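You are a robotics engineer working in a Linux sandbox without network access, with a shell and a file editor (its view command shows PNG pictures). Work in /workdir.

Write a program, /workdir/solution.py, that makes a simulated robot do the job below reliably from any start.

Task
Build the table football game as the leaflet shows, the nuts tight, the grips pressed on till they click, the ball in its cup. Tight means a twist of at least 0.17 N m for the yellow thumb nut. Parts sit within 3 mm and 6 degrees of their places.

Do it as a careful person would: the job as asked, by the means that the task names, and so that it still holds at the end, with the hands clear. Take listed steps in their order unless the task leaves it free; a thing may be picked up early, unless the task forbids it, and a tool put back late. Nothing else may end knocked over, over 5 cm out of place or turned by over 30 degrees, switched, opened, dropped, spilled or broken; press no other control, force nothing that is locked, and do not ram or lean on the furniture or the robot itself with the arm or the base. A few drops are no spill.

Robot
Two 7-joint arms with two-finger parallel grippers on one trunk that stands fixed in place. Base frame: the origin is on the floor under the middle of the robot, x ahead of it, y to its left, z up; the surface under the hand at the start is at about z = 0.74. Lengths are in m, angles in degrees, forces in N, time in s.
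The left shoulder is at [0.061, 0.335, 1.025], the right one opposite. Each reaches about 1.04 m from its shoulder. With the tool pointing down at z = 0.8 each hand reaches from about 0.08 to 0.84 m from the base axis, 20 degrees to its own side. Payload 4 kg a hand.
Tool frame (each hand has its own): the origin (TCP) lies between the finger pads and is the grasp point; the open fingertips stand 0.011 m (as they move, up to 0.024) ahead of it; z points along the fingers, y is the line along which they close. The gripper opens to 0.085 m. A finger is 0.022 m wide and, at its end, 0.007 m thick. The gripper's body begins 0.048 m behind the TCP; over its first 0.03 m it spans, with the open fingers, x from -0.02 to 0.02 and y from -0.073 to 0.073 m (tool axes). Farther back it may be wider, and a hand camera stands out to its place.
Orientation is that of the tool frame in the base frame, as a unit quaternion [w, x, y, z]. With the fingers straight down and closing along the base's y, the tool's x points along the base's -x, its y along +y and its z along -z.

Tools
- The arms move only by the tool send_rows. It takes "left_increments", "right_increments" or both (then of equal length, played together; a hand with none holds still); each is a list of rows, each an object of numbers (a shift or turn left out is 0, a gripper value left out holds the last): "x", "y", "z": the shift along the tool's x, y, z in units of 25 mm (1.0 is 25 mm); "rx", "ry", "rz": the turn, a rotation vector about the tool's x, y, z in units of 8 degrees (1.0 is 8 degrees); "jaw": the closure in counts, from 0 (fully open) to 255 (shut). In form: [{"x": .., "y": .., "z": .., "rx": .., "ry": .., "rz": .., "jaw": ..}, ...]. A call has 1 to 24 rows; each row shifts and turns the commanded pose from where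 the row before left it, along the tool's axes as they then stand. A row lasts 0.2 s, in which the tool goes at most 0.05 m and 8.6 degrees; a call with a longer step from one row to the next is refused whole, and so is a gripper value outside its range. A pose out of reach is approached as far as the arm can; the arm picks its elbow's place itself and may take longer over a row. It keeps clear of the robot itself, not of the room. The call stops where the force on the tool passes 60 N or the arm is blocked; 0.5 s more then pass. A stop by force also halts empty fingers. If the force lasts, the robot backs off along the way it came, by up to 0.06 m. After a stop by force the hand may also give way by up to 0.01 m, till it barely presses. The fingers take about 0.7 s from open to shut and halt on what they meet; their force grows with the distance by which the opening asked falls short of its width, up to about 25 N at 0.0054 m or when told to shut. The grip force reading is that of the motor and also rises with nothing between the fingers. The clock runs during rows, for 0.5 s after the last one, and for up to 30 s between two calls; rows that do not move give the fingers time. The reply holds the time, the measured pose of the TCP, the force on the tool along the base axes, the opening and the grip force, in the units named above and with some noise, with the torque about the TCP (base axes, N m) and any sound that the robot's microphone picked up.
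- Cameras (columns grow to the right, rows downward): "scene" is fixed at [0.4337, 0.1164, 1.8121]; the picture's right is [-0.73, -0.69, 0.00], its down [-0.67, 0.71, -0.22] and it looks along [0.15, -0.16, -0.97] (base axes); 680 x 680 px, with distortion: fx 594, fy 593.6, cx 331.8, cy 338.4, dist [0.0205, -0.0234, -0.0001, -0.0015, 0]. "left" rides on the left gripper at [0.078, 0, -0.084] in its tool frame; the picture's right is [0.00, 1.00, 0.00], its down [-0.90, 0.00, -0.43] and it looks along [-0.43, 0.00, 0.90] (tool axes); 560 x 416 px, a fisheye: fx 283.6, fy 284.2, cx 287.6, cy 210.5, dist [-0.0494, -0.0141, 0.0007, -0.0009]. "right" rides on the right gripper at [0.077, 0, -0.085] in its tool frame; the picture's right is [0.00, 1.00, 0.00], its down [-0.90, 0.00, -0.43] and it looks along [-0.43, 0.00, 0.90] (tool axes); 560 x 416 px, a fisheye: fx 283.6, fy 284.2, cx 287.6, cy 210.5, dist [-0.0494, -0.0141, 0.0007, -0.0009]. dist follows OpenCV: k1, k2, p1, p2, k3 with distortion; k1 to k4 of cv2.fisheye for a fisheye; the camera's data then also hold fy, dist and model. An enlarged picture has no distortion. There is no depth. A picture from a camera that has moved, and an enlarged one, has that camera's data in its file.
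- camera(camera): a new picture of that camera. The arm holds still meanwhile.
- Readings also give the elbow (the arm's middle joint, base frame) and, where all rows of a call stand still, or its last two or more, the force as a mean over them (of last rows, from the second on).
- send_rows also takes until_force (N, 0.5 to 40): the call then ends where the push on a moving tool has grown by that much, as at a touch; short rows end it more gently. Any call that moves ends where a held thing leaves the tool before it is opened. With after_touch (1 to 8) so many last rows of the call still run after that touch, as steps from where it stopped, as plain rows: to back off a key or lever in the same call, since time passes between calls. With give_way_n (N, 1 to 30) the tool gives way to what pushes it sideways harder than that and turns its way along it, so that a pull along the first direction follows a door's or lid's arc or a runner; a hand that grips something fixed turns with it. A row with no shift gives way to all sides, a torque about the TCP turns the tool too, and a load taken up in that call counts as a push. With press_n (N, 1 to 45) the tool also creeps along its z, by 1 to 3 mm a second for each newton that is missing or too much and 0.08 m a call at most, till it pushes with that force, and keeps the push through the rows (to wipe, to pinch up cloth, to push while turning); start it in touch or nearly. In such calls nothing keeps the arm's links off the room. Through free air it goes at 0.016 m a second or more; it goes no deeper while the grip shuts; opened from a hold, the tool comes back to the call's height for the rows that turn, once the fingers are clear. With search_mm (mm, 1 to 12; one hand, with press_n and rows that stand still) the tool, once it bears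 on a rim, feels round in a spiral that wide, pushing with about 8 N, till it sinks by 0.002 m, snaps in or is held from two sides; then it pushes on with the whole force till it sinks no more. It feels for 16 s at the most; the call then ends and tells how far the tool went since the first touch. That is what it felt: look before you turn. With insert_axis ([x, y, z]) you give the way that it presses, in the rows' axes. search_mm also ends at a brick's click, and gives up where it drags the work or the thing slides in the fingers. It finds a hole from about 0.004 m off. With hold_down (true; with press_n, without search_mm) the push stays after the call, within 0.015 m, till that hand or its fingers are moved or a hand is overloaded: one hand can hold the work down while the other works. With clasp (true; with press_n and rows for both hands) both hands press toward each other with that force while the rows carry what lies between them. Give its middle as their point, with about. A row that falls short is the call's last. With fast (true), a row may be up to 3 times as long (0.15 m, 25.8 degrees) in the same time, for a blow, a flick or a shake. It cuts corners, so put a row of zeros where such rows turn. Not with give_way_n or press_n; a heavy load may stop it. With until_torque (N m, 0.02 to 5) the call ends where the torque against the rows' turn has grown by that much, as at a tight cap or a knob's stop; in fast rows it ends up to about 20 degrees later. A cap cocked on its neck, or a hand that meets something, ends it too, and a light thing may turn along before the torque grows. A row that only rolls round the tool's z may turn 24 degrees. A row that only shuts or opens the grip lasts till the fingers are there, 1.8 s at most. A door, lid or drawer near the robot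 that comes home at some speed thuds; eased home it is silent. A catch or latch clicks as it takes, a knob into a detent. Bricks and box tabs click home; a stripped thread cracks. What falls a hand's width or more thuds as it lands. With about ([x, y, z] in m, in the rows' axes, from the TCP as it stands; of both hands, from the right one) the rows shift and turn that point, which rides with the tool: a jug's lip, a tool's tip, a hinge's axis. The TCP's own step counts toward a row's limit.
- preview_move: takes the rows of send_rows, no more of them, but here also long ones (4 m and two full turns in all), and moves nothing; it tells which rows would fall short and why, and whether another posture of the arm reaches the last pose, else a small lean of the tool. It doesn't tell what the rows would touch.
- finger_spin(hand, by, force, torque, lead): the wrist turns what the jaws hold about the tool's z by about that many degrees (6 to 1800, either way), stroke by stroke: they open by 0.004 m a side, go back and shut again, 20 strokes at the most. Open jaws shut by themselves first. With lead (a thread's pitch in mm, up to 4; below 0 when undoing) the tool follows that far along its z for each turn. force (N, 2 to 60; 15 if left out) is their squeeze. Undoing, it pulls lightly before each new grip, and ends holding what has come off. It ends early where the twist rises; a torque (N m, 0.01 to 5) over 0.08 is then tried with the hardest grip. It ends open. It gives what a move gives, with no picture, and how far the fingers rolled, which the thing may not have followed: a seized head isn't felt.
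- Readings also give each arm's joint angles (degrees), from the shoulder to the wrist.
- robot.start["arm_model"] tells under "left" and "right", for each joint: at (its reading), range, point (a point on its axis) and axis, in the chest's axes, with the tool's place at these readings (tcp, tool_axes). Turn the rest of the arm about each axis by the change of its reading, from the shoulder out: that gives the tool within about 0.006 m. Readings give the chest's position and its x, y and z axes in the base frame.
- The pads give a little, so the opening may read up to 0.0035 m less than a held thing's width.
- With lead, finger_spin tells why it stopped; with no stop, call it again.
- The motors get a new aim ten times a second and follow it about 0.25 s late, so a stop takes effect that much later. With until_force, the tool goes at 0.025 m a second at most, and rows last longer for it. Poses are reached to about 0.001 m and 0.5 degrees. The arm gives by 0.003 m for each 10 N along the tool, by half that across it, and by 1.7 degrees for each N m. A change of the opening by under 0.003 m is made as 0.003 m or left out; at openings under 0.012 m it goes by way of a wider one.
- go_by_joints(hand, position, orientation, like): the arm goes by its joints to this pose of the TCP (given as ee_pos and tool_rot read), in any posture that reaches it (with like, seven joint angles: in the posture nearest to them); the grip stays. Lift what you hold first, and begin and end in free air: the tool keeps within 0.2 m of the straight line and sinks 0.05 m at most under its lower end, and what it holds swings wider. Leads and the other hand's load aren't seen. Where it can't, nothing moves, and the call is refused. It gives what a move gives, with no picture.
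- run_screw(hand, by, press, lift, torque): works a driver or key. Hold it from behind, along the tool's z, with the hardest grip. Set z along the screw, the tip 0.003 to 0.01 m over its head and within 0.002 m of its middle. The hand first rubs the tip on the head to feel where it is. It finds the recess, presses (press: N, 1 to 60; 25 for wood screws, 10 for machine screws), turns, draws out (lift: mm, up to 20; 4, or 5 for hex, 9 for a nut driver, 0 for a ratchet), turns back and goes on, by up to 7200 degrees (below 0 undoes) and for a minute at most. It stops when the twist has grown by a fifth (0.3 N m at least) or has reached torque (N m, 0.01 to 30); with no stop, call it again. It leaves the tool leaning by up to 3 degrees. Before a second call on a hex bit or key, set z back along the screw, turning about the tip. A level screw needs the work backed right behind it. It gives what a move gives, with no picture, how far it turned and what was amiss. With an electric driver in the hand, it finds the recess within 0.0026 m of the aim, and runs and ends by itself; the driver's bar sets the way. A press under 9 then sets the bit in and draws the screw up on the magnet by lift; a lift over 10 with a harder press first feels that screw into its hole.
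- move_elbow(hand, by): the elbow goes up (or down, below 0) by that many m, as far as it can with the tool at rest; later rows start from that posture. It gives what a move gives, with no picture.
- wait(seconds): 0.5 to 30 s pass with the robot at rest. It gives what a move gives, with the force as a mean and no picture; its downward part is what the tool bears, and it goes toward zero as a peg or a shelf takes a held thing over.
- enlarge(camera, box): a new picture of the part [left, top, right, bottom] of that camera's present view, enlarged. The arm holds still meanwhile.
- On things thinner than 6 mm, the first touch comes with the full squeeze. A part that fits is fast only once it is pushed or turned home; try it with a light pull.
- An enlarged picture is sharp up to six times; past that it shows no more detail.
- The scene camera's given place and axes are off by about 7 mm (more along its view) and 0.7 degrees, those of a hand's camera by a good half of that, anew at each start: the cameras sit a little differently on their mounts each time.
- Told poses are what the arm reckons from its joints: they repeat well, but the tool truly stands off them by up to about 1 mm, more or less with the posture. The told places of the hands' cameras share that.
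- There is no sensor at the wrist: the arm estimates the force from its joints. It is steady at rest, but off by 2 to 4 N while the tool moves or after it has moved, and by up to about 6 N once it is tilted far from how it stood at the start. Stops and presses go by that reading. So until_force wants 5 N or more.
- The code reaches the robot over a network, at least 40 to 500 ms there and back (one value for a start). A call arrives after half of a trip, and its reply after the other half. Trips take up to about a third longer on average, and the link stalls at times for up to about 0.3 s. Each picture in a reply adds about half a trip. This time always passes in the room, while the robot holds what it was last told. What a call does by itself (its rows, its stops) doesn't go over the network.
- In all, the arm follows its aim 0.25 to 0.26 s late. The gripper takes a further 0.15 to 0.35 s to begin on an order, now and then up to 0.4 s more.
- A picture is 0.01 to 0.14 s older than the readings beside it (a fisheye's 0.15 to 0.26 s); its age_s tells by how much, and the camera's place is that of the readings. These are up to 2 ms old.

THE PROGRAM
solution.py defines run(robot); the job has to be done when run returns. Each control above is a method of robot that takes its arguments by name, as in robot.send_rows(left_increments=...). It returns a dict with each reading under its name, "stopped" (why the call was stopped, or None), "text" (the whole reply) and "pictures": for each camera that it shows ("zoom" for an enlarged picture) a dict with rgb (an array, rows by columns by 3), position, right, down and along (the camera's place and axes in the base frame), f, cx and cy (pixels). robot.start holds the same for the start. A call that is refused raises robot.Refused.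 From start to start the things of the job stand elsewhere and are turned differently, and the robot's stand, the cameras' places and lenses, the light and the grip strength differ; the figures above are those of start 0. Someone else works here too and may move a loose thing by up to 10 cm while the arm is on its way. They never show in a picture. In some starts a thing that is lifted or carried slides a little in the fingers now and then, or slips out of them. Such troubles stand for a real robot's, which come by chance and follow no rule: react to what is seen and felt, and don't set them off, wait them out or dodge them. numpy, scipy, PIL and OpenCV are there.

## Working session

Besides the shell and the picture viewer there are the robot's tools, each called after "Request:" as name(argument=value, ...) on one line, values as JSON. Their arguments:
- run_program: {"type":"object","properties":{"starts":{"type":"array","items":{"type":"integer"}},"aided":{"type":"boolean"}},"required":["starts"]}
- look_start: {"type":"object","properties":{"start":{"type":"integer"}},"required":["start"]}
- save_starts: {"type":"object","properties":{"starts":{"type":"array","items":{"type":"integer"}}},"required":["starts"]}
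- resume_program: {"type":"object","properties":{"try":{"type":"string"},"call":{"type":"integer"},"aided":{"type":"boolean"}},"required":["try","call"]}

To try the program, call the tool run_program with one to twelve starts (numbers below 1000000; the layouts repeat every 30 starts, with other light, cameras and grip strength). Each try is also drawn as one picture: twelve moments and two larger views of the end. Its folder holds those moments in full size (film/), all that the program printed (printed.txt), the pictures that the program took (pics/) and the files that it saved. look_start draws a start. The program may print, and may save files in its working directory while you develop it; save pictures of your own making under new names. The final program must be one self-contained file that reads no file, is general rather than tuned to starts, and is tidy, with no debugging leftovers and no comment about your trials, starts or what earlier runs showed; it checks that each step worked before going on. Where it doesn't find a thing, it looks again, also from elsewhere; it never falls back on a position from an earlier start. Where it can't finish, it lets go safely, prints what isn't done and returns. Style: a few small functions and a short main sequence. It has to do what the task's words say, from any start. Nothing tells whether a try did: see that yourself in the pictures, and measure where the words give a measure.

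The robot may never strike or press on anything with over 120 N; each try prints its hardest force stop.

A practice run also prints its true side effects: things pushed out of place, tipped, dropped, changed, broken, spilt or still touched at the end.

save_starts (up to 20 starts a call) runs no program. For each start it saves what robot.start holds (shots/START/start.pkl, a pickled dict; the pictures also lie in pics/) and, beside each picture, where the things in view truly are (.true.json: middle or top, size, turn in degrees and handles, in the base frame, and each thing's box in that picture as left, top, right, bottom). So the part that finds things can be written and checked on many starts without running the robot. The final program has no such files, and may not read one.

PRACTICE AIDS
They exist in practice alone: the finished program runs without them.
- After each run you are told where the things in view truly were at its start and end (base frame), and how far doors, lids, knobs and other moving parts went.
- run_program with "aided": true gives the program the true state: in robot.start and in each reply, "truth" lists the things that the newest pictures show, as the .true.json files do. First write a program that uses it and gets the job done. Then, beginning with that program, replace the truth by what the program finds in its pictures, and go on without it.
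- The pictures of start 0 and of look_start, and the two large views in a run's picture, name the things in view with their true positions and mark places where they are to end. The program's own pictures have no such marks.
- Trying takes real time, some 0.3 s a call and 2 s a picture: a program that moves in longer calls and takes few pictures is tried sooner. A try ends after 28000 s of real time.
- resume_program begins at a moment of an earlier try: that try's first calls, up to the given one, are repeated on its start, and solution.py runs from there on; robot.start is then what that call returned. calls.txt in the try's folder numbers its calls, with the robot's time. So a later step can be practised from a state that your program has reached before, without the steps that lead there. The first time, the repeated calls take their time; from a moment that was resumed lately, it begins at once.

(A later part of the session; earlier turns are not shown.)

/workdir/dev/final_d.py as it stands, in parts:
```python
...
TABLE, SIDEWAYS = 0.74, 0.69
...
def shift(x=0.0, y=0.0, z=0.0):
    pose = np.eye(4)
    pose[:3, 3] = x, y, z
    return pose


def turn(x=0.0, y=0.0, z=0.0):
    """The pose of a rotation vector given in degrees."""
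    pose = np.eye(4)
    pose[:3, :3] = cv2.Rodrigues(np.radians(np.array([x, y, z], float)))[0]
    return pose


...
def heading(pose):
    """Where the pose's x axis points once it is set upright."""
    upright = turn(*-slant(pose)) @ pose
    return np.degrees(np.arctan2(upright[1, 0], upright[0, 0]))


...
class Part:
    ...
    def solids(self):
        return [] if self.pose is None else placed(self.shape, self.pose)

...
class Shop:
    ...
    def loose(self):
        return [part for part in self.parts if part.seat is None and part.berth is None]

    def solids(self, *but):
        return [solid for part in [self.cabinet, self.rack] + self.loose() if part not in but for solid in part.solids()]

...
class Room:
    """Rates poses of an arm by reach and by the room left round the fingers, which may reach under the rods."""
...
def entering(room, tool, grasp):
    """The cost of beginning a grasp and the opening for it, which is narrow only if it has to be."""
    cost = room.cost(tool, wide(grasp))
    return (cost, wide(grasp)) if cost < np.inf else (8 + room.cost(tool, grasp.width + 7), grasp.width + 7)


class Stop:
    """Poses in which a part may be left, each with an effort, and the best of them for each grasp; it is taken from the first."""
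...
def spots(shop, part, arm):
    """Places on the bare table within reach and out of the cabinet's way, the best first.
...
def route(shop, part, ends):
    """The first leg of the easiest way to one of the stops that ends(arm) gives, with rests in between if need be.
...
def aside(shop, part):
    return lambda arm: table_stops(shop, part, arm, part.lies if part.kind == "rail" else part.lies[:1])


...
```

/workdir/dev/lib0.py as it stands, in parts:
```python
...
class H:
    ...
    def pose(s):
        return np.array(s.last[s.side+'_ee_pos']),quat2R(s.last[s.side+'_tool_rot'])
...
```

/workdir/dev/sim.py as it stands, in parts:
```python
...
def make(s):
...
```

```bash
cd /workdir/dev && cat f_steps.py
```

```text
# ---------------------------------------------------------------- making room

def work_place(shop):
    """Where both hands reach all of the cabinet from straight above."""
    edge = LOW[0] + CELL * shop.top[:, cells([0.5, -0.06])[1]].argmax()
    yaw = heading(shop.cabinet.pose)
    return shift(max(0.51, edge + 0.078), -0.058, TABLE) @ turn(z=yaw + wrap(90 - yaw, 180))


def drag_path(start, end):
    """Poses of the cabinet on its way; it turns only once it has left its neighbours."""
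    spin = wrap(heading(end) - heading(start))
    return [shift(*start[:3, 3] * (1 - part) + end[:3, 3] * part) @ turn(z=heading(start) + spin * max(0, part - 0.15) / 0.85)
            for part in np.linspace(0, 1, 14)]


def reserved(shop):
    """The cells that the cabinet, its rods and the fingers round it will need."""
    end = work_place(shop)
    solids = [solid for pose in drag_path(shop.cabinet.pose, end) for solid in placed(shop.cabinet.shape, pose)]
    solids += placed([box("hidden", (-125, 125), (-200, 200), (0, 1)), box("hidden", (-190, 190), (-110, 110), (0, 1))], end)
    return grown((footprint(solids, LOW, SIZE) > 0).astype(np.uint8), 0.016)


def clear_way(shop):
    """Put aside what lies where the cabinet will go; tells whether there was anything."""
    parts = lying_on(shop, reserved(shop))
    for part in parts:
        set_down(shop, *fetch(shop, part, aside(shop, part)))
    return bool(parts)


def overview(shop, arm, yaw):
    """A view of all of the cabinet, with the hand turned about so."""
    poses = [overhead(arm, downward([*shop.cabinet.pose[:2, 3], TABLE + 0.18], part * yaw) @ shift(x=-0.05)) for part in (1, 0.8, 0)]
    travel(arm, next((pose for pose in poses if arm.posture(pose, 10, 4) is not None), poses[-1]))
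    return look(arm)


def sight_cabinet(shop, views):
    cabinet, bare = shop.cabinet, cabinet_shape()
    log_before = cabinet.pose
    for search in (0.012, 0.003):
        around = shop.solids(cabinet) + cabinet.solids()[len(bare):]
        cabinet.pose, share, _ = fit(views, bare, cabinet.pose, FLAT, around, search)
    log("cabinet", share, cabinet.pose, (inv(log_before) @ cabinet.pose)[:3, 3] * 1000, rotvec(inv(log_before) @ cabinet.pose)[2])
    if share < 0.45:
        cabinet.lose()
        raise Trouble("the cabinet isn't where it was")


def drag(shop):
    """Pull the cabinet to the work place by the wall that leads the way."""
    cabinet = shop.cabinet
    path = drag_path(cabinet.pose, work_place(shop))
    way = (path[-1] - path[0])[:2, 3] / gap(path[0], path[-1])[0]
    grasps = pinches([(x, y, 52) for x in (-65, 65) for y in (-86, 86)], 12, 14, leans=(0,))
    grasps += pinches([(x, y, 52) for x in (-146, 146) for y in (-52, 52)], 12, 14, 90, leans=(0,))
    options = []
    for arm in shop.arms.values():
        room = Room(arm, shop, shop.solids(cabinet))
        for grasp in grasps:
            levers = [(pose @ grasp.tool - pose)[:2, 3] for pose in path]
            astray = np.mean([np.linalg.norm(lever / np.linalg.norm(lever) - way) for lever in levers])
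            options.append((sum(room.cost(pose @ grasp.tool, 30) for pose in path[::6]) / 3 + 3 * astray, arm, grasp))
    cost, arm, grasp = min(options, key=lambda option: option[0])
    log("drag", cost, arm.side, grasp.tool, path[0], path[-1])
    if cost == np.inf:
        raise Trouble("the cabinet is out of reach")
    shop.use(arm.side).jaws(28)
    travel(arm, cabinet.pose @ grasp.tool @ shift(z=-0.09))
    sight_cabinet(shop, [look(arm)])
    cabinet.lose()
    arm.check(arm.move(cabinet.last @ grasp.tool, until_force=8), "no way down to the cabinet's wall")
    arm.jaws(0)
    if not 0.008 < arm.opening < 0.016:
        raise Trouble("the fingers missed the cabinet's wall")
    arm.move(*[pose @ grasp.tool for pose in path], step=0.008, until_force=30)
    cabinet.last = arm.pose @ inv(grasp.tool)
    arm.jaws(28)
    arm.move(arm.aim @ shift(z=-0.06))
    cabinet.pose = study(shop, cabinet, cabinet.last)[1]
    need(cabinet)


def make_room(shop):
    """Bring the cabinet to the work place, unless it is there, and fit the cameras to it anew."""
    drags = 0
    for near, square in ((0.02, 8), (0.01, 4), (0.012, 5)):
        distance, angle = gap(shop.cabinet.pose, work_place(shop))
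        if distance < near and angle < square:
            break
        for _ in range(3):
            if clear_way(shop):
                review(shop)
                need(shop.cabinet)
        drag(shop)
        drags += 1
    for side in shop.arms if drags else ():
        calibrate(shop, shop.use(side), [], shop.cabinet.pose[:3, 3] + 0.17 * UP)


# ---------------------------------------------------------------- mounting

def free_seats(shop, part):
    taken = [other.seat for other in shop.parts if other.seat is not None and other.kind == part.kind]
    return [seat for seat in part.seats if not any(np.allclose(seat, other) for other in taken)]


def seating(shop, part, arm):
    """The stop at the part's free seats; a rod that lies on its side may go in askew, to be righted there."""
    bare = placed(cabinet_shape(), shop.cabinet.pose) + shop.rack.solids()
    room = Room(arm, shop, bare, care=0.15, back=max(0.06, part.entry + 0.025))
    steepest = {"nut": 1, "rod": 35}.get(part.kind, 22)
    slants = [(0, np.eye(4))] + [(10, turn(x=roll)) for roll in (-60, 60) if part.kind == "rod"]
    poses = [(effort, shop.cabinet.pose @ seat @ slanted) for seat in free_seats(shop, part) for effort, slanted in slants]

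    def rate(tool, grasp):
        inward = (shop.cabinet.pose - tool)[:2, 3]
        cost = room.cost(tool, grasp.width + 4, steepest) + 0.3 * (1 - tool[:2, 0] @ inward / (np.linalg.norm(inward) + 0.03))
        if part.kind == "grip" and cost < np.inf:
            outward = -np.sign(inward @ shop.cabinet.pose[:2, 1]) * shop.cabinet.pose[:3, 1]
            cost += room.cost(shift(*0.045 * outward) @ tool, grasp.width + 4)
        return cost + (grasp.width == 42)
    return [Stop(part, poses, rate)]


def bring(shop, part):
    """Take the part; gives the arm and the pose in the cabinet that it is bound for."""
    arm, pose = fetch(shop, part, lambda arm: seating(shop, part, arm))
    return arm, inv(shop.cabinet.pose) @ pose


def aim_at(shop, arm, place, height):
    """Look at the cabinet from above and from over a place in it, and at the load; a rail shows best over the field."""
    hover = shift(z=height) @ shop.cabinet.pose @ place @ inv(arm.held)
    above = overview(shop, arm, heading(hover))
    if arm.load.kind == "rail":
        inspect_hold(arm)
    travel(arm, hover)
    sight_cabinet(shop, [above, look(arm)])
    inspect_hold(arm)
    travel(arm, shift(z=height) @ shop.cabinet.pose @ place @ inv(arm.held))


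def feel_in(arm, start, home, slack, backing=None):
    """Push the load from a start till the tool is home; where it bears too soon, try again a little to each side."""
    way = (home - start)[:3, 3] / gap(start, home)[0]
    across = np.cross(way, home[:3, 1])
    for count in range(26):
        offset = turn(*way * 137.5 * count)[:3, :3] @ across * 0.0007 * np.sqrt(count) / np.linalg.norm(across)
        if count:
            arm.move(shift(*offset) @ start)
        if count and backing:
            backing.regain(arm.reply)
        arm.move(shift(*offset + 0.003 * way) @ home, step=0.002, until_force=8 if count else 6)
        short = (home - arm.pose)[:3, 3] @ way
        log("feel", count, 1000 * short, 1000 * (arm.pose[:3, 3] - home[:3, 3]), arm.force, backing.pose if backing else "")
        if short < slack:
            return True
    return False


def lower(shop, arm, place, proud=0.0):
    """Set the load down into a place, or so far proud of it."""
    part, slack = arm.load, {"goal": 0.04, "rail": 0.005, "ball": 0.007}.get(arm.load.kind, 0.002)
    aim_at(shop, arm, place, part.entry + 0.025)
    above, home = (shift(z=height) @ shop.cabinet.pose @ place @ inv(arm.held) for height in (part.entry + 0.004, proud))
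    arm.check(arm.move(above, until_force=7), f"no way down with the {part.name}")
    arm.trim(above)
    if not feel_in(arm, above, home, slack):
        shop.cabinet.lose()
        raise Trouble(f"the {part.name} doesn't go in")


def take_seat(shop, part, pose):
    """Count the part as mounted if this pose is at one of its seats; a rod may swing a little there."""
    twists = [turn(x=roll) for roll in (-2.5, 0, 2.5)] if part.kind == "rod" else part.twists
    for seat in free_seats(shop, part):
        misses = [gap(shop.cabinet.pose @ seat @ twist, pose) for twist in twists]
        if any(distance < 0.003 and (angle < 5 or part.kind == "ball") for distance, angle in misses):
            part.seat, part.pose = seat, None
            shop.cabinet.shape = shop.cabinet.shape + placed(part.shape, seat)
            return True
    return False


def leave(shop, arm, place):
    """Let go of the load and see that it sits in its seat."""
    part = arm.load
    release(arm)
    close, *views = look(arm, placed(part.shape, part.last)), look(arm), overview(shop, arm, heading(arm.aim))
    for view in views:
        view.blind += masked(placed(part.shape, part.last))
    sight_cabinet(shop, views)
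    pose, around = shop.cabinet.pose @ place, shop.solids()
    if part.kind == "ball":
        quality = tint(close.rgb[close.draw(placed(part.shape, pose) + around) == COLOURS.index("bright")], "white").mean() - 0.3
    else:
        pose = fit([close], part.shape, pose, [3, 3, 0.3, 5 if part.kind == "rod" else 0.5, 0.5, 2], around, 0.004)[0]
        quality = close.agreement(placed(part.shape, pose), around)
    if part.kind == "rail" and abs(overhang([close], pose) or 0) > 0.01:
        quality -= 0.3
    log("seated", part.name, quality, (inv(shop.cabinet.pose @ place) @ pose)[:3, 3] * 1000, rotvec(inv(shop.cabinet.pose @ place) @ pose))
    if quality < 0.3 or not take_seat(shop, part, pose):
        raise Trouble(f"the {part.name} isn't seen to sit right")


def fasten(shop, arm, place):
    """Let go of a load that has been felt or heard to be fast in its place."""
    part = arm.load
    take_seat(shop, part, shop.cabinet.pose @ place)
    release(arm)


def mount(shop, part):
    if not take_seat(shop, part, part.pose):
        arm, place = bring(shop, part)
        lower(shop, arm, place)
        leave(shop, arm, place)


def spin(arm, by, **options):
    """Turn the load till it is tight or off, or has gone round by about so much; gives how far it went."""
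    rolled = 0
    while abs(rolled) < abs(by):
        arm.take(arm.robot.finger_spin(hand=arm.side, by=np.sign(by) * 1800, lead=np.sign(by) * PITCH, **options))
        arm.aim, rolled = arm.pose, rolled + max(abs(arm.reply["fingers rolled"]), 30)
        show(arm, "spin")
        if arm.reply["stopped"]:
            break
    return rolled


PITCH, SNUG, TIGHT = 1.0, 0.3, 0.22


def screw_nut(shop, part):
    """Run a nut down till it is snug or, if the fingers slip before that, at least tight."""
    arm, place = bring(shop, part)
    lower(shop, arm, place, 0.006)
    if (inv(shop.cabinet.pose @ place) @ arm.pose @ arm.held)[2, 3] < 0.004:
        raise Trouble("the thumb nut misses its stud")
    rolled = spin(arm, 2400, torque=SNUG)
    if not arm.reply["stopped"]:
        rolled += spin(arm, 900, torque=TIGHT)
    ending = arm.reply["stopped"] or ""
    log("rolled", rolled, ending)
    if "torque asked" in ending and rolled > 1800:
        return fasten(shop, arm, place)
    if "nothing" in ending:
        part.last, arm.load = arm.pose @ arm.held, None
    else:
        spin(arm, -rolled - 720)
        arm.jaws(0)
    raise Trouble("the thumb nut doesn't run down its stud")


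def back_rod(shop, arm, rod):
    """Set the hand's shut fingers behind the rod's plain end; gives the poses on its way back."""
    room, home = Room(arm, shop, shop.solids(shop.cabinet)), shop.cabinet.pose @ rod.seat
    stops = [grasp.tool for grasp in pinches([(-123, 0, 0)], 0, 10, rolls=(-35, -25, 25, 35), leans=(0,))]
    stop = min((stop for stop in stops if (home @ stop)[1, 2] * arm.sign < 0), key=lambda stop: room.cost(home @ mm(x=-20) @ stop, 0))
    behind = home @ mm(x=-20) @ stop
    log("back", room.cost(behind, 0), behind)
    arm.jaws(0)
    travel(arm, shift(z=0.05) @ behind)
    arm.check(arm.move(behind, home @ stop, until_force=8), f"no way to the end of the {rod.name}")
    arm.trim(home @ stop)
    show(arm, "rod backed")
    return behind, shift(z=0.05) @ behind


def squeeze(arm, other, axis):
    """Push both hands toward each other, a little at a time, until the grip clicks."""
    aims = arm.aim, other.aim
    for hand, way in [(arm, -0.003), (other, 0.003)] * 8:
        if clicked(arm, other):
            break
        hand.push(way * axis)
        log("squeeze", hand.side, hand.pose, hand.force)
        if hand.reply["stopped"] or abs(hand.force @ axis) > 32:
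            break
    for part in (0.3, 0.5, 1):
        for hand, aim in zip((arm, other), aims):
            hand.push(part * (aim[:3, 3] - hand.aim[:3, 3]))


def clicked(*arms):
    return any(sound in arm.sounds for arm in arms for sound in ("snap", "click"))


def centre_rod(shop, arm, rod, grasp):
    """Slide a rod by its grip until it is seen in the middle of its travel; the grasp is in the cabinet's frame."""
    for _ in range(3):
        views = [look(shop.use(arm.side)), overview(shop, arm, heading(arm.aim))]
        sight_cabinet(shop, views)
        seat, bare = shop.cabinet.pose @ rod.seat, placed(cabinet_shape(), shop.cabinet.pose)
        pose, share, _ = fit(views, rod.shape, seat, [8, 0.5, 0.3, 5, 0.3, 0.3], bare, 0.008)
        astray = seat[:3, 0] * (inv(seat) @ pose)[0, 3]
        log("astray", rod.name, share, 1000 * (inv(seat) @ pose)[0, 3])
        if share < 0.4 or np.linalg.norm(astray) < 0.0018:
            return
        tool = shift(*astray) @ shop.cabinet.pose @ grasp
        travel(arm, tool @ shift(z=-0.06))
        arm.check(arm.move(tool, until_force=8), f"no way down to the grip of the {rod.name}")
        arm.trim(tool)
        arm.jaws(0)
        arm.trim(shift(*-astray) @ arm.pose)
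        arm.jaws(28)
        arm.move(arm.aim @ shift(z=-0.06))


def press_grip(shop, part):
    arm, place = bring(shop, part)
    other = next(hand for hand in shop.arms.values() if hand is not arm)
    rod = min((rod for rod in shop.parts if rod.kind == "rod"), key=lambda rod: abs(rod.seat[0, 3] - place[0, 3]))
    aim_at(shop, arm, place @ mm(x=45), 0.04)
    clear, near, home = (shop.cabinet.pose @ place @ mm(x=out) @ inv(arm.held) for out in (45, 27, 0))
    arm.check(arm.move(clear, near, until_force=8), f"no way to the tip of the {rod.name}")
    arm.trim(near)
    away, axis = back_rod(shop, other, rod), (shop.cabinet.pose @ place)[:3, 0]
    arm.sounds = other.sounds = ""
    if feel_in(arm, near, shift(*0.004 * axis) @ home, 0.005, other):
        squeeze(arm, other, axis)
    if not clicked(arm, other):
        arm.move(near, clear, step=0.004, until_force=15)
        other.move(*away)
        shop.cabinet.lose()
        raise Trouble(f"the {part.name} doesn't click")
    other.move(*away)
    arm.take(other.reply)
    arm.trim(home)
    fasten(shop, arm, place)
    centre_rod(shop, arm, rod, place @ inv(arm.held))


# ---------------------------------------------------------------- the job

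def let_go(shop):
    """Leave both hands empty and clear; a load goes back to where it was taken from."""
    for arm in shop.arms.values():
        if arm.load is None:
            arm.jaws(1000 * arm.opening + 10)
        if arm.aim[2, 3] < CLEAR + 0.03 and not arm.move(shift(z=0.06) @ arm.aim, until_force=12) and arm.load:
            release(arm)
    for arm in shop.arms.values():
        if arm.load is not None:
            touch_down(shop.use(arm.side), arm.source)
            release(arm)


def prepare(shop, part):
    """Have the cabinet at the work place, and count the part out of the rack if it is in it."""
    need(shop.cabinet, shop.rack)
    make_room(shop)
    if part.berth is not None:
        need(shop.rack)
        part.pose, part.berth = shop.rack.pose @ part.berth, None
        shop.stock()
    need(part)


def persist(shop, part):
    """Mount a part; after a mishap, let go, look for what is lost and begin again."""
    job = {"nut": screw_nut, "grip": press_grip}.get(part.kind, mount)
    for attempt in range(8):
        try:
            if attempt:
                let_go(shop)
            if shop.rack.pose is None and shop.rack.last is None:
                survey(shop)
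                save(shop, "survey")
            elif attempt:
                review(shop)
            if part.seat is None:
                prepare(shop, part)
                job(shop, part)
            return True
        except (Trouble, ValueError, cv2.error, shop.robot.Refused) as trouble:
            print(f"{part.name}: {trouble}")
            log("TROUBLE", trouble)
            strict(trouble)
            shop.retries += 1
    return False
```

```bash
cd /workdir/dev && cat c_models.py; cat sim.py
```

```text
# ---------------------------------------------------------------- the parts (convex solids, in mm)

def mm(x=0.0, y=0.0, z=0.0, yaw=0.0):
    return shift(x / 1000, y / 1000, z / 1000) @ turn(z=yaw)


def box(colour, x, y, z):
    return colour, np.array([[a, b, c] for a in x for b in y for c in z]) / 1000


def plate(colour, x, y, z):
    """A box with its edges eased."""
    corners = box(colour, x, y, z)[1]
    inward = 0.0007 * np.sign(corners.mean(0) - corners)
    return colour, np.vstack([corners + inward * (1 - axis) for axis in np.eye(3)])


def lathe(colour, profile, at=(0, 0, 0), axis=2, sides=20):
    """A round solid from pairs of (place along the axis, radius)."""
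    angles = (np.arange(sides) + 0.5) * 2 * np.pi / sides
    rings = [np.c_[radius * np.cos(angles), radius * np.sin(angles), np.full(sides, place)]
             for place, radius in profile]
    return colour, (np.roll(np.vstack(rings), axis - 2, axis=1) + at) / 1000


def cabinet_shape():
    """x points to the blue goal, the cup hangs on the -y side."""
    solids = [box("wood", (-181, 181), (-92, 92), (0, 11.9)), box("green", (-140, 140), (-80, 80), (12,)),
              lathe("white", [(12.01, 25.9)], sides=32), lathe("green", [(12.02, 23.6)], sides=32),
              box("white", (-1.1, 1.1), (-80, 80), (12.03,)), lathe("dark", [(42, 13.5), (54, 13.5)], (0, -108, 0))]
    for side, colour in ((-1, "red"), (1, "blue")):
        solids += [box("white", (side * 109, side * 140), (-37.3, 37.3), (12.01,)),
                   box(colour, (side * 111.4, side * 138.4), (-35, 35), (12.02,)),
                   box("wood", (-152, 152), (side * 80, side * 92), (12, 64))]
        for half in (-1, 1):
            solids += [box("wood", (side * 140, side * 152), (half * 31.5, half * 92), (12, 64)),
                       lathe("hidden", [(64, 3), (88, 3)], (side * 130, half * 86, 0), sides=8),
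                       lathe("hidden", [(64, 3), (76, 3)], (side * 146, half * 52, 0), sides=8)]
    return solids


def goal_shape(colour):
    """The mouth is at -x."""
    solids = [plate(colour, x, (-30.5, 30.5), z) for x, z in (((-21, 21), (49, 52)), ((-21, -18), (42, 52)), ((18, 21), (0, 52)))]
    for side in (-1, 1):
        solids += [plate(colour, x, (side * 27.5, side * y), (0, 52))
                   for x, y in (((-21, 21), 30.5), ((-21, -18), 37), ((-4.7, -1.7), 37))]
    return solids


def rod_shape(colour, men):
    """The coloured tip is at +x."""
    solids = [lathe("dark", [(side * 58, 6), (side * 62, 6)], axis=0, sides=12) for side in (-1, 1)]
    solids += [lathe("hidden", [(-112, 3), (117, 3)], axis=0, sides=12), lathe(colour, [(117, 3.1), (132.5, 3.1)], axis=0, sides=12)]
    for x in men:
        solids += [lathe(colour, [(5, 3.5), (9, 4.9), (13, 4.9), (16, 2.5)], (x, 0, 0), sides=10),
                   box(colour, (x - 7.25, x + 7.25), (-5, 5), (-12, 5)), box("white", (x - 6, x + 6), (-4, 4), (-23, -12)),
                   box(colour, (x - 4, x + 4), (-3.5, 3.5), (-35, -23)), box(colour, (x - 5.5, x + 5.5), (-4, 4), (-43, -35))]
    return solids


def rack_shape():
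    return [box("brown", (-88, 88), (-87, 87), (0, 8)), box("brown", (-88, -78), (-87, 87), (8, 58)),
            box("brown", (78, 88), (-87, 87), (8, 58)), lathe("dark", [(42, 13.3), (54, 13.3)], (-102, 0, 0))]


def rail_shape():
    return [box("dark", (-152, 152), (-7, 7), (-6, 6))]


def nut_shape():
    return [lathe("yellow", [(0, 7.5), (4, 7.5)]), lathe("yellow", [(4, 11), (5, 12), (15, 12), (16, 11)])]


def grip_shape(colour):
    """The bore is at -x, the closed and chamfered end at +x."""
    return [lathe(colour, [(-25, 10), (21, 10), (25, 8)], axis=0, sides=8)]


def bar_shape(colour):
    solids = [lathe(colour, [(-6.3, 5), (-4.3, 7), (4.3, 7), (6.3, 5)], (13.5 * bead, 0, 27), 0, 12) for bead in range(-2, 3)]
    return solids + [lathe("dark", [(0, 6.9), (35, 6.9)], (x, 0, 0)) for x in (-52, 52)]


def ball_shape():
    return [lathe("bright", [(9.5 * np.sin(a), 9.5 * np.cos(a)) for a in np.radians(np.arange(-80, 81, 16))])]


def fingertip(opening):
    """How far the fingertips stand ahead of the TCP (mm)."""
    return 24.3 - 57.15 * (1 - np.sqrt(1 - (opening / 114.3 - 0.0976) ** 2))


def hand_shape(opening):
    """The gripper in the tool frame; its first two solids are the fingers."""
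    tip, face = fingertip(opening), opening / 2
    finger = [(8.5, face, tip), (8.5, face + 7, tip), (11, face, tip - 2.5), (11, face + 8, tip - 2.5),
              (11, face + 13, tip - 14), (11, face + 13, tip - 38), (11, face, tip - 38)]
    link = [(14, face + 13, tip - 28), (14, face + 32, tip - 46), (14, face + 2, tip - 46), (14, face + 2, tip - 36)]
    knuckle = [(20, face + 32, tip - 46), (20, face + 2, tip - 42), (20, 8, -55), (20, 66 + face / 6, -55)]
    solids = [("hidden", np.array([[half * x, side * y, z] for half in (-1, 1) for x, y, z in corners]) / 1000)
              for corners in (finger, link, knuckle) for side in (-1, 1)]
    return solids + [box("hidden", (-20, 20), (-45, 45), (-78, -48))]


@lru_cache(maxsize=None)
def hand_points(opening):
    """Points spread over the gripper, its camera and the wrist, for finding how near they come to things."""
    parts = np.linspace(0, 1, 7)[:, None, None, None]
    camera, wrist = box("hidden", (40, 100), (-25, 25), (-110, -70)), lathe("hidden", [(-300, 48), (-78, 48)], sides=8)
    solids = hand_shape(opening) + [camera, wrist]
    points = [(parts * corners[:, None] + (1 - parts) * corners).reshape(-1, 3) for _, corners in solids]
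    return np.unique(np.round(np.vstack(points), 4), axis=0)


class Grasp:
    """The tool's pose in a part's frame: the fingertips reach depth past the point, the pads are width apart."""

    def __init__(self, point, width, depth, way=0, roll=0, lean=0, flip=0):
        self.width = width
        self.tool = mm(*point, way) @ turn(x=roll) @ turn(y=lean) @ turn(x=180) @ mm(z=depth - fingertip(width), yaw=flip)

    def spare(self, lie):
        """Keep the fingertips off what the part lies on, if a slightly higher grasp does that."""
        tool = lie @ self.tool
        lift = 0.0017 - apply(tool, corners_of(hand_shape(self.width)[:2]))[:, 2].min()
        if steepness(tool) < STEEPEST and 0 < lift < 0.005:
            self.tool = inv(lie) @ shift(z=lift) @ tool


def pinches(points, width, depth, way=0, rolls=(0,), leans=range(-180, 180, 15)):
    return [Grasp(point, width, depth, way, roll, lean, flip) for point, roll, lean, flip in product(points, rolls, leans, (0, 180))]


class Part:
    """A thing on the table.

    lies: how it can rest on a flat top, the usual way first (turns about x and y); hangs: further
    ways it may be found; twists: turns that leave it looking alike; seats: where it may end, in the
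    cabinet's frame; entry: how far it sinks into its seat (mm); berth: its place in the rack.
    """

    def __init__(self, name, shape, lies=((0, 0),), hangs=(), twists=(np.eye(4),), grasps=(), seats=(), entry=0, side="right"):
        self.name, self.kind, self.shape, self.side = name, name.split()[-1], shape, side
        self.lies, self.hangs = ([self.resting(turn(*lie)) for lie in some] for some in (lies, hangs))
        self.twists, self.grasps, self.seats, self.entry = twists, grasps, seats, entry / 1000
        for grasp in grasps:
            for lie in self.lies:
                grasp.spare(lie)
        self.pose, self.last, self.seat, self.berth, self.tried = None, None, None, None, []

    def resting(self, rotation):
        """The pose in which the part stands on the origin, turned so."""
        corners = apply(rotation, corners_of(self.shape))
        return shift(*-(corners.min(0) + corners.max(0))[:2] / 2, -corners[:, 2].min()) @ rotation

    def solids(self):
        return [] if self.pose is None else placed(self.shape, self.pose)

    def lose(self):
        if self.pose is not None:
            self.last, self.pose = self.pose, None


ROD, STEEPEST = 58.5, 62
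ENDS = {"red": -1, "blue": 1}
RODS = [("red", "defence", -98.1, -26), ("blue", "attack", -32.6, -66), ("red", "attack", 32.6, 66), ("blue", "defence", 98.1, 26)]


def spins(step, axis="z"):
    return [turn(**{axis: angle}) for angle in range(0, 360, step)]


def goal_part(colour):
    grasps = pinches([(12, 0, 42)], 61, 12, leans=(0,)) + pinches([(-11.5, 0, 42), (-11.5, 0, 26)], 74, 12)
    grasps += pinches([(14, 0, 43)], 61, 8, leans=range(15, 91, 15)) + pinches([(14, 0, 9)], 61, 8, leans=range(90, 181, 15))
    grasps += pinches([(0, -24, 42), (0, 24, 42)], 42, 12, 90)
    return Part(f"{colour} goal", goal_shape(colour), [(0, 0), (0, 90), (0, -90), (90, 0), (-90, 0), (180, 0)],
                grasps=grasps, seats=[mm(157.5 * ENDS[colour], 0, 12, 90 - 90 * ENDS[colour])], entry=52)


def rod_part(colour, role, x, y):
    men, holds = ((-48, 0, 48), (24, -24, 80, -80)) if role == "attack" else ((-30, 30), (0, 80, -80))
    part = Part(f"{colour} {role} rod", rod_shape(colour, men), [(87, 0), (-87, 0)], [(roll, 0) for roll in (0, -30, 30, -60, 60)],
                grasps=pinches([(hold, 0, 0) for hold in holds], 6, 7, rolls=range(-90, 91, 30), leans=(-15, 0, 15)),
                seats=[mm(x, 0, ROD, 90 * ENDS[colour])], entry=11, side="left")
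    part.berth = mm(0, y, 55.5, 90 - 90 * ENDS[colour])
    return part


def rail_part():
    holds = [(-60, 0, 0), (60, 0, 0)]
    return Part("top rail", rail_shape(), [(0, 0), (90, 0)], twists=[a @ b for a in spins(180, "x") for b in spins(180)],
                grasps=pinches(holds, 14, 4, leans=range(-60, 61, 15)) + pinches(holds, 12, 4, rolls=(90,), leans=(-15, 0, 15)),
                seats=[mm(0, y, 70) for y in (-86, 86)], entry=24, side="left")


def nut_part():
    grasps = pinches([(0, 0, 10)], 24, 5.5) + pinches([(0, 0, 8)], 16, 3, rolls=(90,), leans=(0, 15))
    return Part("thumb nut", nut_shape(), [(0, 0), (0, 90), (180, 0)], twists=spins(30), grasps=grasps,
                seats=[mm(x, y, 76) for x in (-130, 130) for y in (-86, 86)], entry=12)


def grip_part(colour):
    return Part(f"{colour} grip", grip_shape(colour), [(0, 0), (0, 90), (0, -90)], twists=spins(45, "x"),
                grasps=pinches([(4, 0, 0)], 18.5, 6),
                seats=[mm(x, 138 * ENDS[colour], ROD, 90 * ENDS[colour]) for team, _, x, _ in RODS if team == colour])


def score_bar_part(colour):
    grasps = pinches([(0, 0, 27)], 14, 7, rolls=(0, -15, 15, -30, 30, -45, 45, -90, 90, 180), leans=range(-45, 46, 15))
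    grasps += pinches([(-22, 0, 27), (22, 0, 27)], 14, 5, rolls=(-45, 45, -90, 90, -135, 135, 180), leans=(-25, 0, 25))
    grasps += pinches([(-52, 0, 17.5), (52, 0, 17.5)], 35, 2, rolls=(-90, 90), leans=(-30, 0, 30))
    grasps += pinches([(-52, 0, 4), (52, 0, 4)], 14, 1.7, 90, leans=(-60, 60))
    grasps += pinches([(-52, 0, 7), (52, 0, 7)], 14, 1.7, 90, leans=(-135, -120, 120, 135, 180))
    return Part(f"{colour} score bar", bar_shape(colour), [(0, 0), (90, 0), (180, 0)], twists=spins(180), grasps=grasps,
                seats=[mm(146 * ENDS[colour], 0, 64, 90)], entry=12)


def ball_part():
    part = Part("small ball", ball_shape(), twists=spins(10), grasps=[Grasp((0, 0, 0), 19, 1)],
                seats=[mm(0, -108, 55.5)], entry=12, side="left")
    part.berth = mm(-102, 0, 55.5)
    return part


def kit():
    """The game's parts in the order in which the leaflet mounts them."""
    return ([goal_part(colour) for colour in ENDS]
            + [rod_part(*row) for row in RODS]
            + [rail_part() for _ in range(2)]
            + [nut_part() for _ in range(4)]
            + [grip_part(colour) for colour in ENDS for _ in range(2)]
            + [score_bar_part(colour) for colour in ENDS]
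            + [ball_part()])
# offline planner check: sim.py layouts...
import pickle,glob,sys,json,time
for f in 'a_base b_vision c_models d_find e_shop f_steps'.split(): exec(open('/workdir/dev/'+f+'.py').read())
log=show=save=strict=lambda *a:None
class R: pass
def make(s):
    r=R(); r.start=pickle.load(open('/workdir/shots/%d/start.pkl'%s,'rb'));shop=Shop(r);shop.backdrop=np.zeros(SIZE,'f4')
    T=[]
    for f in glob.glob('/workdir/shots/%d/pics/*.true.json'%s):
        t=json.load(open(f));t=t['things'] if isinstance(t,dict) else t
        T+=[x for x in t if not any(x['name']==y['name'] and np.allclose(x['centre'],y['centre'],atol=.003) for y in T)]
    edge=0.45 if s in(6,12,16) else 0.40
    g=np.moveaxis(np.indices(SIZE),0,-1)*CELL+LOW;shop.top=((g[...,0]>edge)&(np.abs(g[...,1])<.7)).astype('u1')
    for x in T:
        n=x['name'];P=shift(*x['centre'][:2],TABLE)
        if 'cabinet' in n: shop.cabinet.pose=P@turn(z=x['yaw'])@mm(y=15)
        elif 'ball' in n: shop.rack.pose=P@mm(102)
        else:
            p=next((p for p in shop.loose() if p.pose is None and p.name==n.replace('rod grip','grip')),None)
            if p: p.pose=P@turn(z=x['yaw']+{'bar':90,'grip':-90}.get(p.kind,0))@p.lies[0]
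    rng=np.random.default_rng(s)
    if shop.rack.pose is None: shop.rack.pose=shift(.68,.37,TABLE)
    for p in shop.loose():
        while p.pose is None:
            P=shift(rng.uniform(edge+.04,edge+.44),rng.uniform(-.5,-.15),TABLE)@turn(z=rng.uniform(0,360))@p.lies[0]
            if not (grown(shop.heights(),.025)*footprint(placed(p.shape,P),LOW,SIZE)).any(): p.pose=P
    return shop
def go(shop,p,ends):
    out=''
    for _ in range(5):
        leg=route(shop,p,ends)
        if leg is None: raise Trouble('no way '+p.name)
        arm,g,a,b,last=leg
        out+='%s%d/%d%s'%('' if arm.side==p.side else '!',round(steepness(a@g.tool)),round(steepness(b@g.tool)),'w%d'%g.width if p.kind=='goal' else '')+('' if last else '>')
        p.pose=b
        if not last and corners_of(p.solids())[:,2].min()>TABLE+.002:
            out+='D';p.pose=shift(z=-.007)@b if p.kind!='rail' else shift(*b[:2,3],TABLE)@turn(z=np.degrees(np.arctan2(b[1,0],b[0,0])))@p.lies[0]
        if last: return out
if __name__=='__main__':
  for s in map(int,sys.argv[1:]):
    t=time.time();shop=make(s);o=[]
    try:
        ko=reserved(shop)
        for p in sorted(shop.loose(), key=lambda part: -corners_of(part.shape)[:, 2].max()):
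            if (ko*footprint(p.solids(),LOW,SIZE)).any(): o.append('clr:'+p.kind+go(shop,p,lambda arm: table_stops(shop,p,arm,p.lies[:1])))
        shop.cabinet.pose=shift(.009,-.004 if s%2 else .004)@work_place(shop)@turn(z=3 if s%4<2 else -3);o.append('| y%d'%heading(shop.cabinet.pose))
        for p in shop.parts:
            if p.berth is not None: p.pose,p.berth=shop.rack.pose@p.berth,None;shop.stock()
            o.append(p.kind+go(shop,p,lambda arm: seating(shop,p,arm)))
            assert take_seat(shop,p,p.pose)
            if p.kind=='grip':
                rod=min((r for r in shop.parts if r.kind=='rod'),key=lambda r:abs(r.seat[0,3]-p.seat[0,3]));arm=shop.arms['left']
                room,home=Room(arm,shop,shop.solids(shop.cabinet)),shop.cabinet.pose@rod.seat
                c=min(room.cost(home@mm(x=-20)@g.tool,0) for g in pinches([(-123,0,0)],0,10,rolls=(-35,-25,25,35),leans=(0,)) if (home@g.tool)[1,2]<0);o.append('b%.1f'%c)
    except Trouble as e: o.append('FAIL '+str(e))
    print(s,'%ds'%(time.time()-t),' '.join(x for x in o if not(x.endswith('0/0') and x[-4].isalpha()) and not x.endswith('goal0/0w61') and not x in('b0.8','b0.9')),flush=True)
```

```bash
cd /workdir/dev && sed -n '/^def spots/,/^def table_stops/p' e_shop.py; ls -d ../*/052* ../052* 2>/dev/null | head -20; ls ..
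```

```text
def spots(shop, part, arm):
    """Places on the bare table within reach and out of the cabinet's way, the best first.

    Good ones are roomy, near and, for small things that could bounce off the table, well back from its edge.
    """
    inside, bare = clearance(shop.top), clearance(shop.heights(part) == 0)
    room = np.minimum(np.minimum(bare, inside + 0.012), np.minimum(clearance(1 - reserved(shop)) + 0.012, 0.04))
    room[(inside < 0.014) | (reserved(shop) > 0)] = 0
    grid = np.moveaxis(np.indices(SIZE), 0, -1) * CELL + LOW
    near = (np.linalg.norm(grid - arm.shoulder[:2], axis=2) < 0.67) * (grid[..., 1] * arm.sign > -0.05) * (np.abs(grid[..., 1]) < 0.6)
    merit = 0.2 * np.minimum(inside, 0.13) * (part.kind != "rail") - 0.04 * np.linalg.norm(grid - part.pose[:2, 3], axis=2)
    lying, found = np.degrees(np.arctan2(part.pose[1, 0], part.pose[0, 0])), []
    for yaw in np.arange(0, 180, 15) if part.kind == "rail" else lying + np.arange(0, 360, 45):
        around = cv2.erode(room, stamp(placed(part.shape, part.lies[0]), yaw))
        turned = abs(wrap(yaw - lying, 180 if part.kind == "rail" else 360))
        score = np.where(near & (around > 0.012), around + merit - 2e-5 * turned, -np.inf)
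        cell = np.unravel_index(score.argmax(), SIZE)
        if np.isfinite(score[cell]):
            found.append((score[cell], shift(*grid[cell], TABLE) @ turn(z=yaw)))
    return [spot for _, spot in sorted(found, key=lambda spot: -spot[0])][:8]


def table_stops(shop, part, arm, lies):
../runs/052_start234
../runs/052_start235
../runs/052_start236
../runs/052_start237
../runs/052_start238
../runs/052_start239
../runs/052_start240
../runs/052_start241
../runs/052_start242
../runs/052_start243
../runs/052_start244
../runs/052_start245
__pycache__
dev
pics
runs
shots
solution.py
start0
```

```bash
cd /workdir/dev && cat x12.py x11.py; cat build.sh; cat z_run.py
```

```text
def run(robot):
    shop=rebuild(robot,216,376,[0]*6)
    try: survey(shop)
    except Trouble as t: log('TROUBLE',t)
    shop.parts[7].pose=P7=shift(.539,.41,TABLE)@turn(z=74)@shop.parts[7].lies[0]
    p=shop.parts[6];p.pose,p.last=None,mm(461,-57,810)
    review(shop);save(shop,'5')
    if persist(shop,p) and persist(shop,shop.parts[7]): log('DONE')
MAXT=6
def rebuild(robot,start,call,seats):
    spy=Spy(robot,call);spy.start=_T['start']=pickle.load(open('/workdir/shots/%d/start.pkl'%start,'rb'))
    _T['start']=dict(spy.start,pictures={k:dict(v,rgb=None) for k,v in spy.start['pictures'].items()})
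    shop=Shop(spy)
    for a in shop.arms.values(): a.take(robot.start);a.aim=a.pose
    for p,k in zip(shop.parts,seats):
        p.berth,p.seat=None,p.seats[k];shop.cabinet.shape=shop.cabinet.shape+placed(p.shape,p.seat)
    shop.stock()
    let_go(shop)
    return shop
#!/bin/bash
cd /workdir/dev && cat a_base.py b_vision.py c_models.py d_find.py e_shop.py f_steps.py "$@" > ../solution.py && python3 -m py_compile ../solution.py


def stand_clear(shop):
    for _ in range(3):
        try:
            let_go(shop)
            shop.use("left")
            return park(shop.arms["left"])
        except (Trouble, shop.robot.Refused) as trouble:
            print(f"standing clear: {trouble}")


def run(robot):
    shop = Shop(robot)
    for part in shop.parts:
        if not persist(shop, part):
            break
    stand_clear(shop)
    missing = [part.name for part in shop.parts if part.seat is None]
    print("Not mounted: " + ", ".join(missing) if missing else "The game is built.")
```

```bash
cd /workdir/dev && cat ../runs/052_start245/printed.txt | head -60; ls ../runs/052_start245 ../runs/052_start245/film; sed -n 55,100p ../runs/052_start245/calls.txt | cut -c1-200
```

```text
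red goal: the blue score bar slipped out of the fingers
red goal: no way is found to move the blue score bar
red goal: no way is found to move the blue score bar
red goal: no way is found to move the blue score bar
red goal: no way is found to move the blue score bar
red goal: no way is found to move the blue score bar
red goal: no way is found to move the blue score bar
red goal: no way is found to move the blue score bar
Not mounted: red goal, blue goal, red defence rod, blue attack rod, red attack rod, blue defence rod, top rail, top rail, thumb nut, thumb nut, thumb nut, thumb nut, red grip, red grip, blue grip, blue grip, red score bar, blue score bar, small ball
../runs/052_start245:
calls.txt
film
film.png
pics
printed.txt
solution.py

../runs/052_start245/film:
00_0s.png
01_36s.png
02_54s.png
03_81s.png
04_141s.png
05_187s.png
06_228s.png
07_340s.png
08_468s.png
09_636s.png
10_758s.png
11_892s.png
55 146.0 s send_rows
56 146.2 s enlarge
57 150.5 s send_rows
58 154.0 s send_rows
59 155.2 s send_rows
60 156.8 s send_rows
61 168.0 s send_rows
62 171.0 s send_rows
63 171.2 s enlarge
64 172.7 s send_rows
65 177.0 s send_rows
66 178.4 s send_rows
67 181.6 s send_rows
68 182.4 s send_rows
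69 183.7 s send_rows
70 186.7 s send_rows
71 190.1 s send_rows
72 192.4 s send_rows
73 192.5 s enlarge
74 195.2 s send_rows
75 195.3 s enlarge
76 198.3 s send_rows
77 198.4 s enlarge
78 201.1 s send_rows
79 201.2 s enlarge
80 204.7 s send_rows
81 206.2 s send_rows
82 207.8 s send_rows
83 210.4 s send_rows
84 210.7 s enlarge
85 213.4 s send_rows
86 213.5 s enlarge
87 216.7 s send_rows
88 216.8 s enlarge
89 219.5 s send_rows
90 219.6 s enlarge
91 228.2 s send_rows
92 228.3 s enlarge
93 232.7 s send_rows
94 232.8 s enlarge
95 237.1 s send_rows
96 237.2 s enlarge
97 263.5 s send_rows
98 264.9 s send_rows
99 268.2 s go_by_joints
100 269.9 s send_rows
```

```bash
cd /workdir/dev && cat > t245.py <<'E'
import sys
exec(open('sim.py').read().split("if __name__")[0])
shop=make(245)
for p in [shop.cabinet,shop.rack]+shop.loose(): print(p.name,np.round(p.pose[:3,3],3),round(heading(p.pose)))
p=next(p for p in shop.parts if p.name=='blue score bar')
for lie in (p.lies[1],):
  for yaw in (79-90,79+90,79,79+180):
    p.pose=shift(.587,-.232,TABLE)@turn(z=yaw)@lie
    for arm in shop.arms.values():
        room=Room(arm,shop,shop.solids(p))
        st=Stop(p,[(0,p.pose)],lambda tool,grasp: entering(room,tool,grasp)[0])
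        print(yaw,arm.side,'grasps',np.isfinite(st.costs).sum(),'spots',len(spots(shop,p,arm)))
    t=time.time();leg=route(shop,p,aside(shop,p));print(leg is not None and (leg[0].side,leg[4]),time.time()-t)
E
python3 t245.py
```

```text
cabinet [0.725 0.066 0.74 ] -89
rack [0.675 0.36  0.74 ] 0
red goal [ 0.651 -0.177  0.74 ] 123
blue goal [ 0.84  -0.167  0.74 ] 92
top rail [0.479 0.033 0.746] -90
top rail [0.561 0.063 0.746] -89
thumb nut [ 0.603 -0.336  0.74 ] 41
thumb nut [ 0.781 -0.406  0.74 ] 85
thumb nut [ 0.74  -0.446  0.74 ] -142
thumb nut [ 0.697 -0.497  0.74 ] 92
red grip [ 0.797 -0.232  0.749] -165
red grip [ 0.671 -0.31   0.749] -159
blue grip [ 0.742 -0.296  0.749] 22
blue grip [ 0.464 -0.314  0.749] -28
red score bar [ 0.551 -0.468  0.74 ] 16
blue score bar [ 0.585 -0.248  0.74 ] 176
-11 left grasps 16 spots 8
-11 right grasps 44 spots 8
('right', True) 9.584918022155762
169 left grasps 14 spots 8
169 right grasps 46 spots 8
('right', False) 35.12330937385559
79 left grasps 20 spots 8
79 right grasps 42 spots 8
('right', True) 9.612725257873535
259 left grasps 10 spots 8
259 right grasps 32 spots 8
('right', False) 37.38208889961243
```

```bash
cd /workdir/dev && sed -n 91,175p ../runs/052_start245/calls.txt | awk '{printf "%s:%s:%s ", $1,$2,substr($4,1,2)}'; echo; cat dbg.py | head -70; cat x13.py
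```

```text
91:228.2:se 92:228.3:en 93:232.7:se 94:232.8:en 95:237.1:se 96:237.2:en 97:263.5:se 98:264.9:se 99:268.2:go 100:269.9:se 101:270.0:en 102:271.6:se 103:275.9:se 104:277.3:se 105:280.3:se 106:280.5:en 107:284.7:se 108:288.2:se 109:289.5:se 110:291.1:se 111:322.5:se 112:325.4:se 113:329.2:se 114:330.4:se 115:331.7:se 116:333.3:se 117:334.9:se 118:336.6:se 119:340.4:se 120:340.5:en 121:342.0:se 122:346.8:go 123:348.2:se 124:348.3:en 125:352.6:se 126:352.8:en 127:383.7:se 128:384.5:se 129:389.6:se 130:392.1:se 131:392.2:en 132:394.9:se 133:395.0:en 134:398.1:se 135:398.2:en 136:401.0:se 137:401.1:en 138:405.0:se 139:407.4:se 140:407.6:en 141:410.2:se 142:410.4:en 143:413.5:se 144:413.6:en 145:416.3:se 146:416.5:en 147:424.4:se 148:424.5:en 149:426.0:se 150:431.1:go 151:432.5:se 152:432.6:en 153:436.9:se 154:437.1:en 155:468.0:se 156:468.8:se 157:473.1:se 158:474.5:se 159:476.7:go 160:478.1:se 161:478.3:en 162:480.9:se 163:481.1:en 164:484.0:se 165:484.1:en 166:486.9:se 167:487.0:en 168:490.7:se 169:493.4:se 170:493.5:en 171:496.2:se 172:496.3:en 173:499.4:se 174:499.6:en 175:502.3:se 


import pickle, time, os
_LOG = open('log.txt', 'w')
_T = {'robot': None, 'n': 0, 't': 0}
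def _fmt(v):
    if isinstance(v, np.ndarray) and v.shape == (4, 4):
        s = np.linalg.norm(slant(v))
        return '[%.1f %.1f %.1f y%.1f%s]' % (*(v[:3, 3] * 1000), heading(v), ' s%.1f' % s if s > 0.05 else '')
    if isinstance(v, (float, np.floating)): return '%.4g' % v
    if isinstance(v, np.ndarray): return str(np.round(v, 2))
    if isinstance(v, tuple): return '(' + ','.join(map(_fmt, v)) + ')'
    return str(v)
def log(*a):
    print('#%d t%.0f' % (_T['n'], _T['t']), *map(_fmt, a), file=_LOG, flush=True)
def show(a, tag='', cond=True):
    if not cond: return
    r = a.reply
    extra = [l[:400] for l in r['text'].split('\n') if not l.startswith(('left_', 'right_', 'time_s', 'chest', 'left joints', 'right joints', 'stopped'))]
    log(tag, a.side[0], a.pose, 'off', ((a.pose[:3, 3] - a.aim[:3, 3]) * 1000).round(1), 'F', a.force, 'T', r[a.side + '_torque'], 'o', a.opening, r[a.side + '_grasp_force'], 'J', a.joints.round().astype(int), r['stopped'] and r['stopped'][:200], *extra)
class Spy:
    def __init__(self, robot, first=0):
        self.r = robot; self.start = robot.start; self.Refused = robot.Refused; _T['n'] = first
        if not first: _T['start'] = dict(robot.start, pictures={k: dict(v, rgb=None) for k, v in robot.start['pictures'].items()})
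    def __getattr__(self, name):
        f = getattr(self.r, name)
        def call(**k):
            _T['n'] += 1
            r = f(**k)
            _T['t'] = r.get('time_s', _T['t'])
            if name == 'finger_spin' and not _T.get('keys'): _T['keys'] = 1; log('KEYS', [k for k in r if not k.startswith(('left', 'right'))])
            if 'truth' in r: _T['truth'] = r['truth']
            t = r.get('text', '')
            if r.get('stopped') and 'as was asked' not in r['stopped'] and 'torque asked' not in r['stopped'] and 'it sank' not in r['stopped']: log('STOPPED', r['stopped'][:250])
            for l in t.split('\n'):
                if l.lower().startswith(('sound', 'heard', 'microphone')): log('SOUND', l[:150])
            return r
        return call
_look = look
def look(arm, at=None, margin=25):
    before = arm.pose; v = _look(arm, at, margin)
    print(_T['n'], arm.side[0], int(arm.load is not None), _fmt((inv(before) @ arm.pose)[:3, 3] * 1000), _fmt(rotvec(inv(before) @ arm.pose)), _fmt(arm.pose), file=open('drift.txt', 'a'))
    os.makedirs('v', exist_ok=True)
    q = View.__new__(View); q.__dict__ = dict(v.__dict__); q.rgb = (np.clip(v.rgb / 1.6, 0, 1) * 255).astype('u1')
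    pickle.dump(dict(q.__dict__, tool=arm.pose, side=arm.side), open('v/%d.pkl' % _T['n'], 'wb'))
    return v
def save(shop, name):
    ps = [shop.cabinet, shop.rack] + shop.parts
    d = dict(start=_T['start'], n=_T['n'], top=shop.top, backdrop=shop.backdrop.astype('f2'), retries=shop.retries,
             parts=[(p.pose, p.seat, p.last, p.berth) for p in ps],
             arms={s: {k: v for k, v in a.__dict__.items() if k not in ('robot', 'reply', 'load', 'lens')} for s, a in shop.arms.items()})
    pickle.dump(d, open('state_%s.pkl' % name, 'wb')); log('STATE', name)
def restore(robot, path):
    d = pickle.load(open('/workdir/runs/' + path, 'rb'))
    spy = Spy(robot, d['n']); spy.start = _T['start'] = d['start']
    shop = Shop(spy)
    shop.top, shop.backdrop, shop.retries = d['top'], d['backdrop'].astype('f4'), d['retries']
    for p, q in zip([shop.cabinet, shop.rack] + shop.parts, d['parts']):
        p.pose, p.seat, p.last, p.berth = q
        if p.seat is not None: shop.cabinet.shape = shop.cabinet.shape + placed(p.shape, p.seat)
    shop.stock()
    for s, a in shop.arms.items():
        a.__dict__.update(d['arms'][s]); a.take(robot.start); a.aim = a.pose
    return shop
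_fit = fit
def fit(views, solids, guess, freedom, around=(), search=0.006, mount_freedom=None):
    out = _fit(views, solids, guess, freedom, around, search, mount_freedom)
    if len(views) == 1 or _T.get('all'):
        v = views[-1]; im = np.clip(v.rgb * 190, 0, 255).astype('u1')[:, :, ::-1].copy()
        P, n, c = v.outline(placed(solids, out[0]), around)
def run(robot):
    shop=rebuild(robot,226,777,[0]*6+[0,1]+[0,1,2,3]+[1,0])
    survey(shop)
    arm,part,rod=shop.use('right'),shop.parts[13],shop.parts[2]
    log(part.name,rod.name)
    seat,part.seat=part.seat,None
    stop=seating(shop,part,arm)[0];best=stop.costs.argmin();part.seat=seat
    tool=stop.poses[best]@part.grasps[best].tool
    arm.jaws(28);travel(arm,tool@shift(z=-0.06))
    centre_rod(shop,arm,rod,inv(shop.cabinet.pose)@tool)
    for p in shop.parts[14:16]:
        if not persist(shop,p): return
    log('DONE')
```

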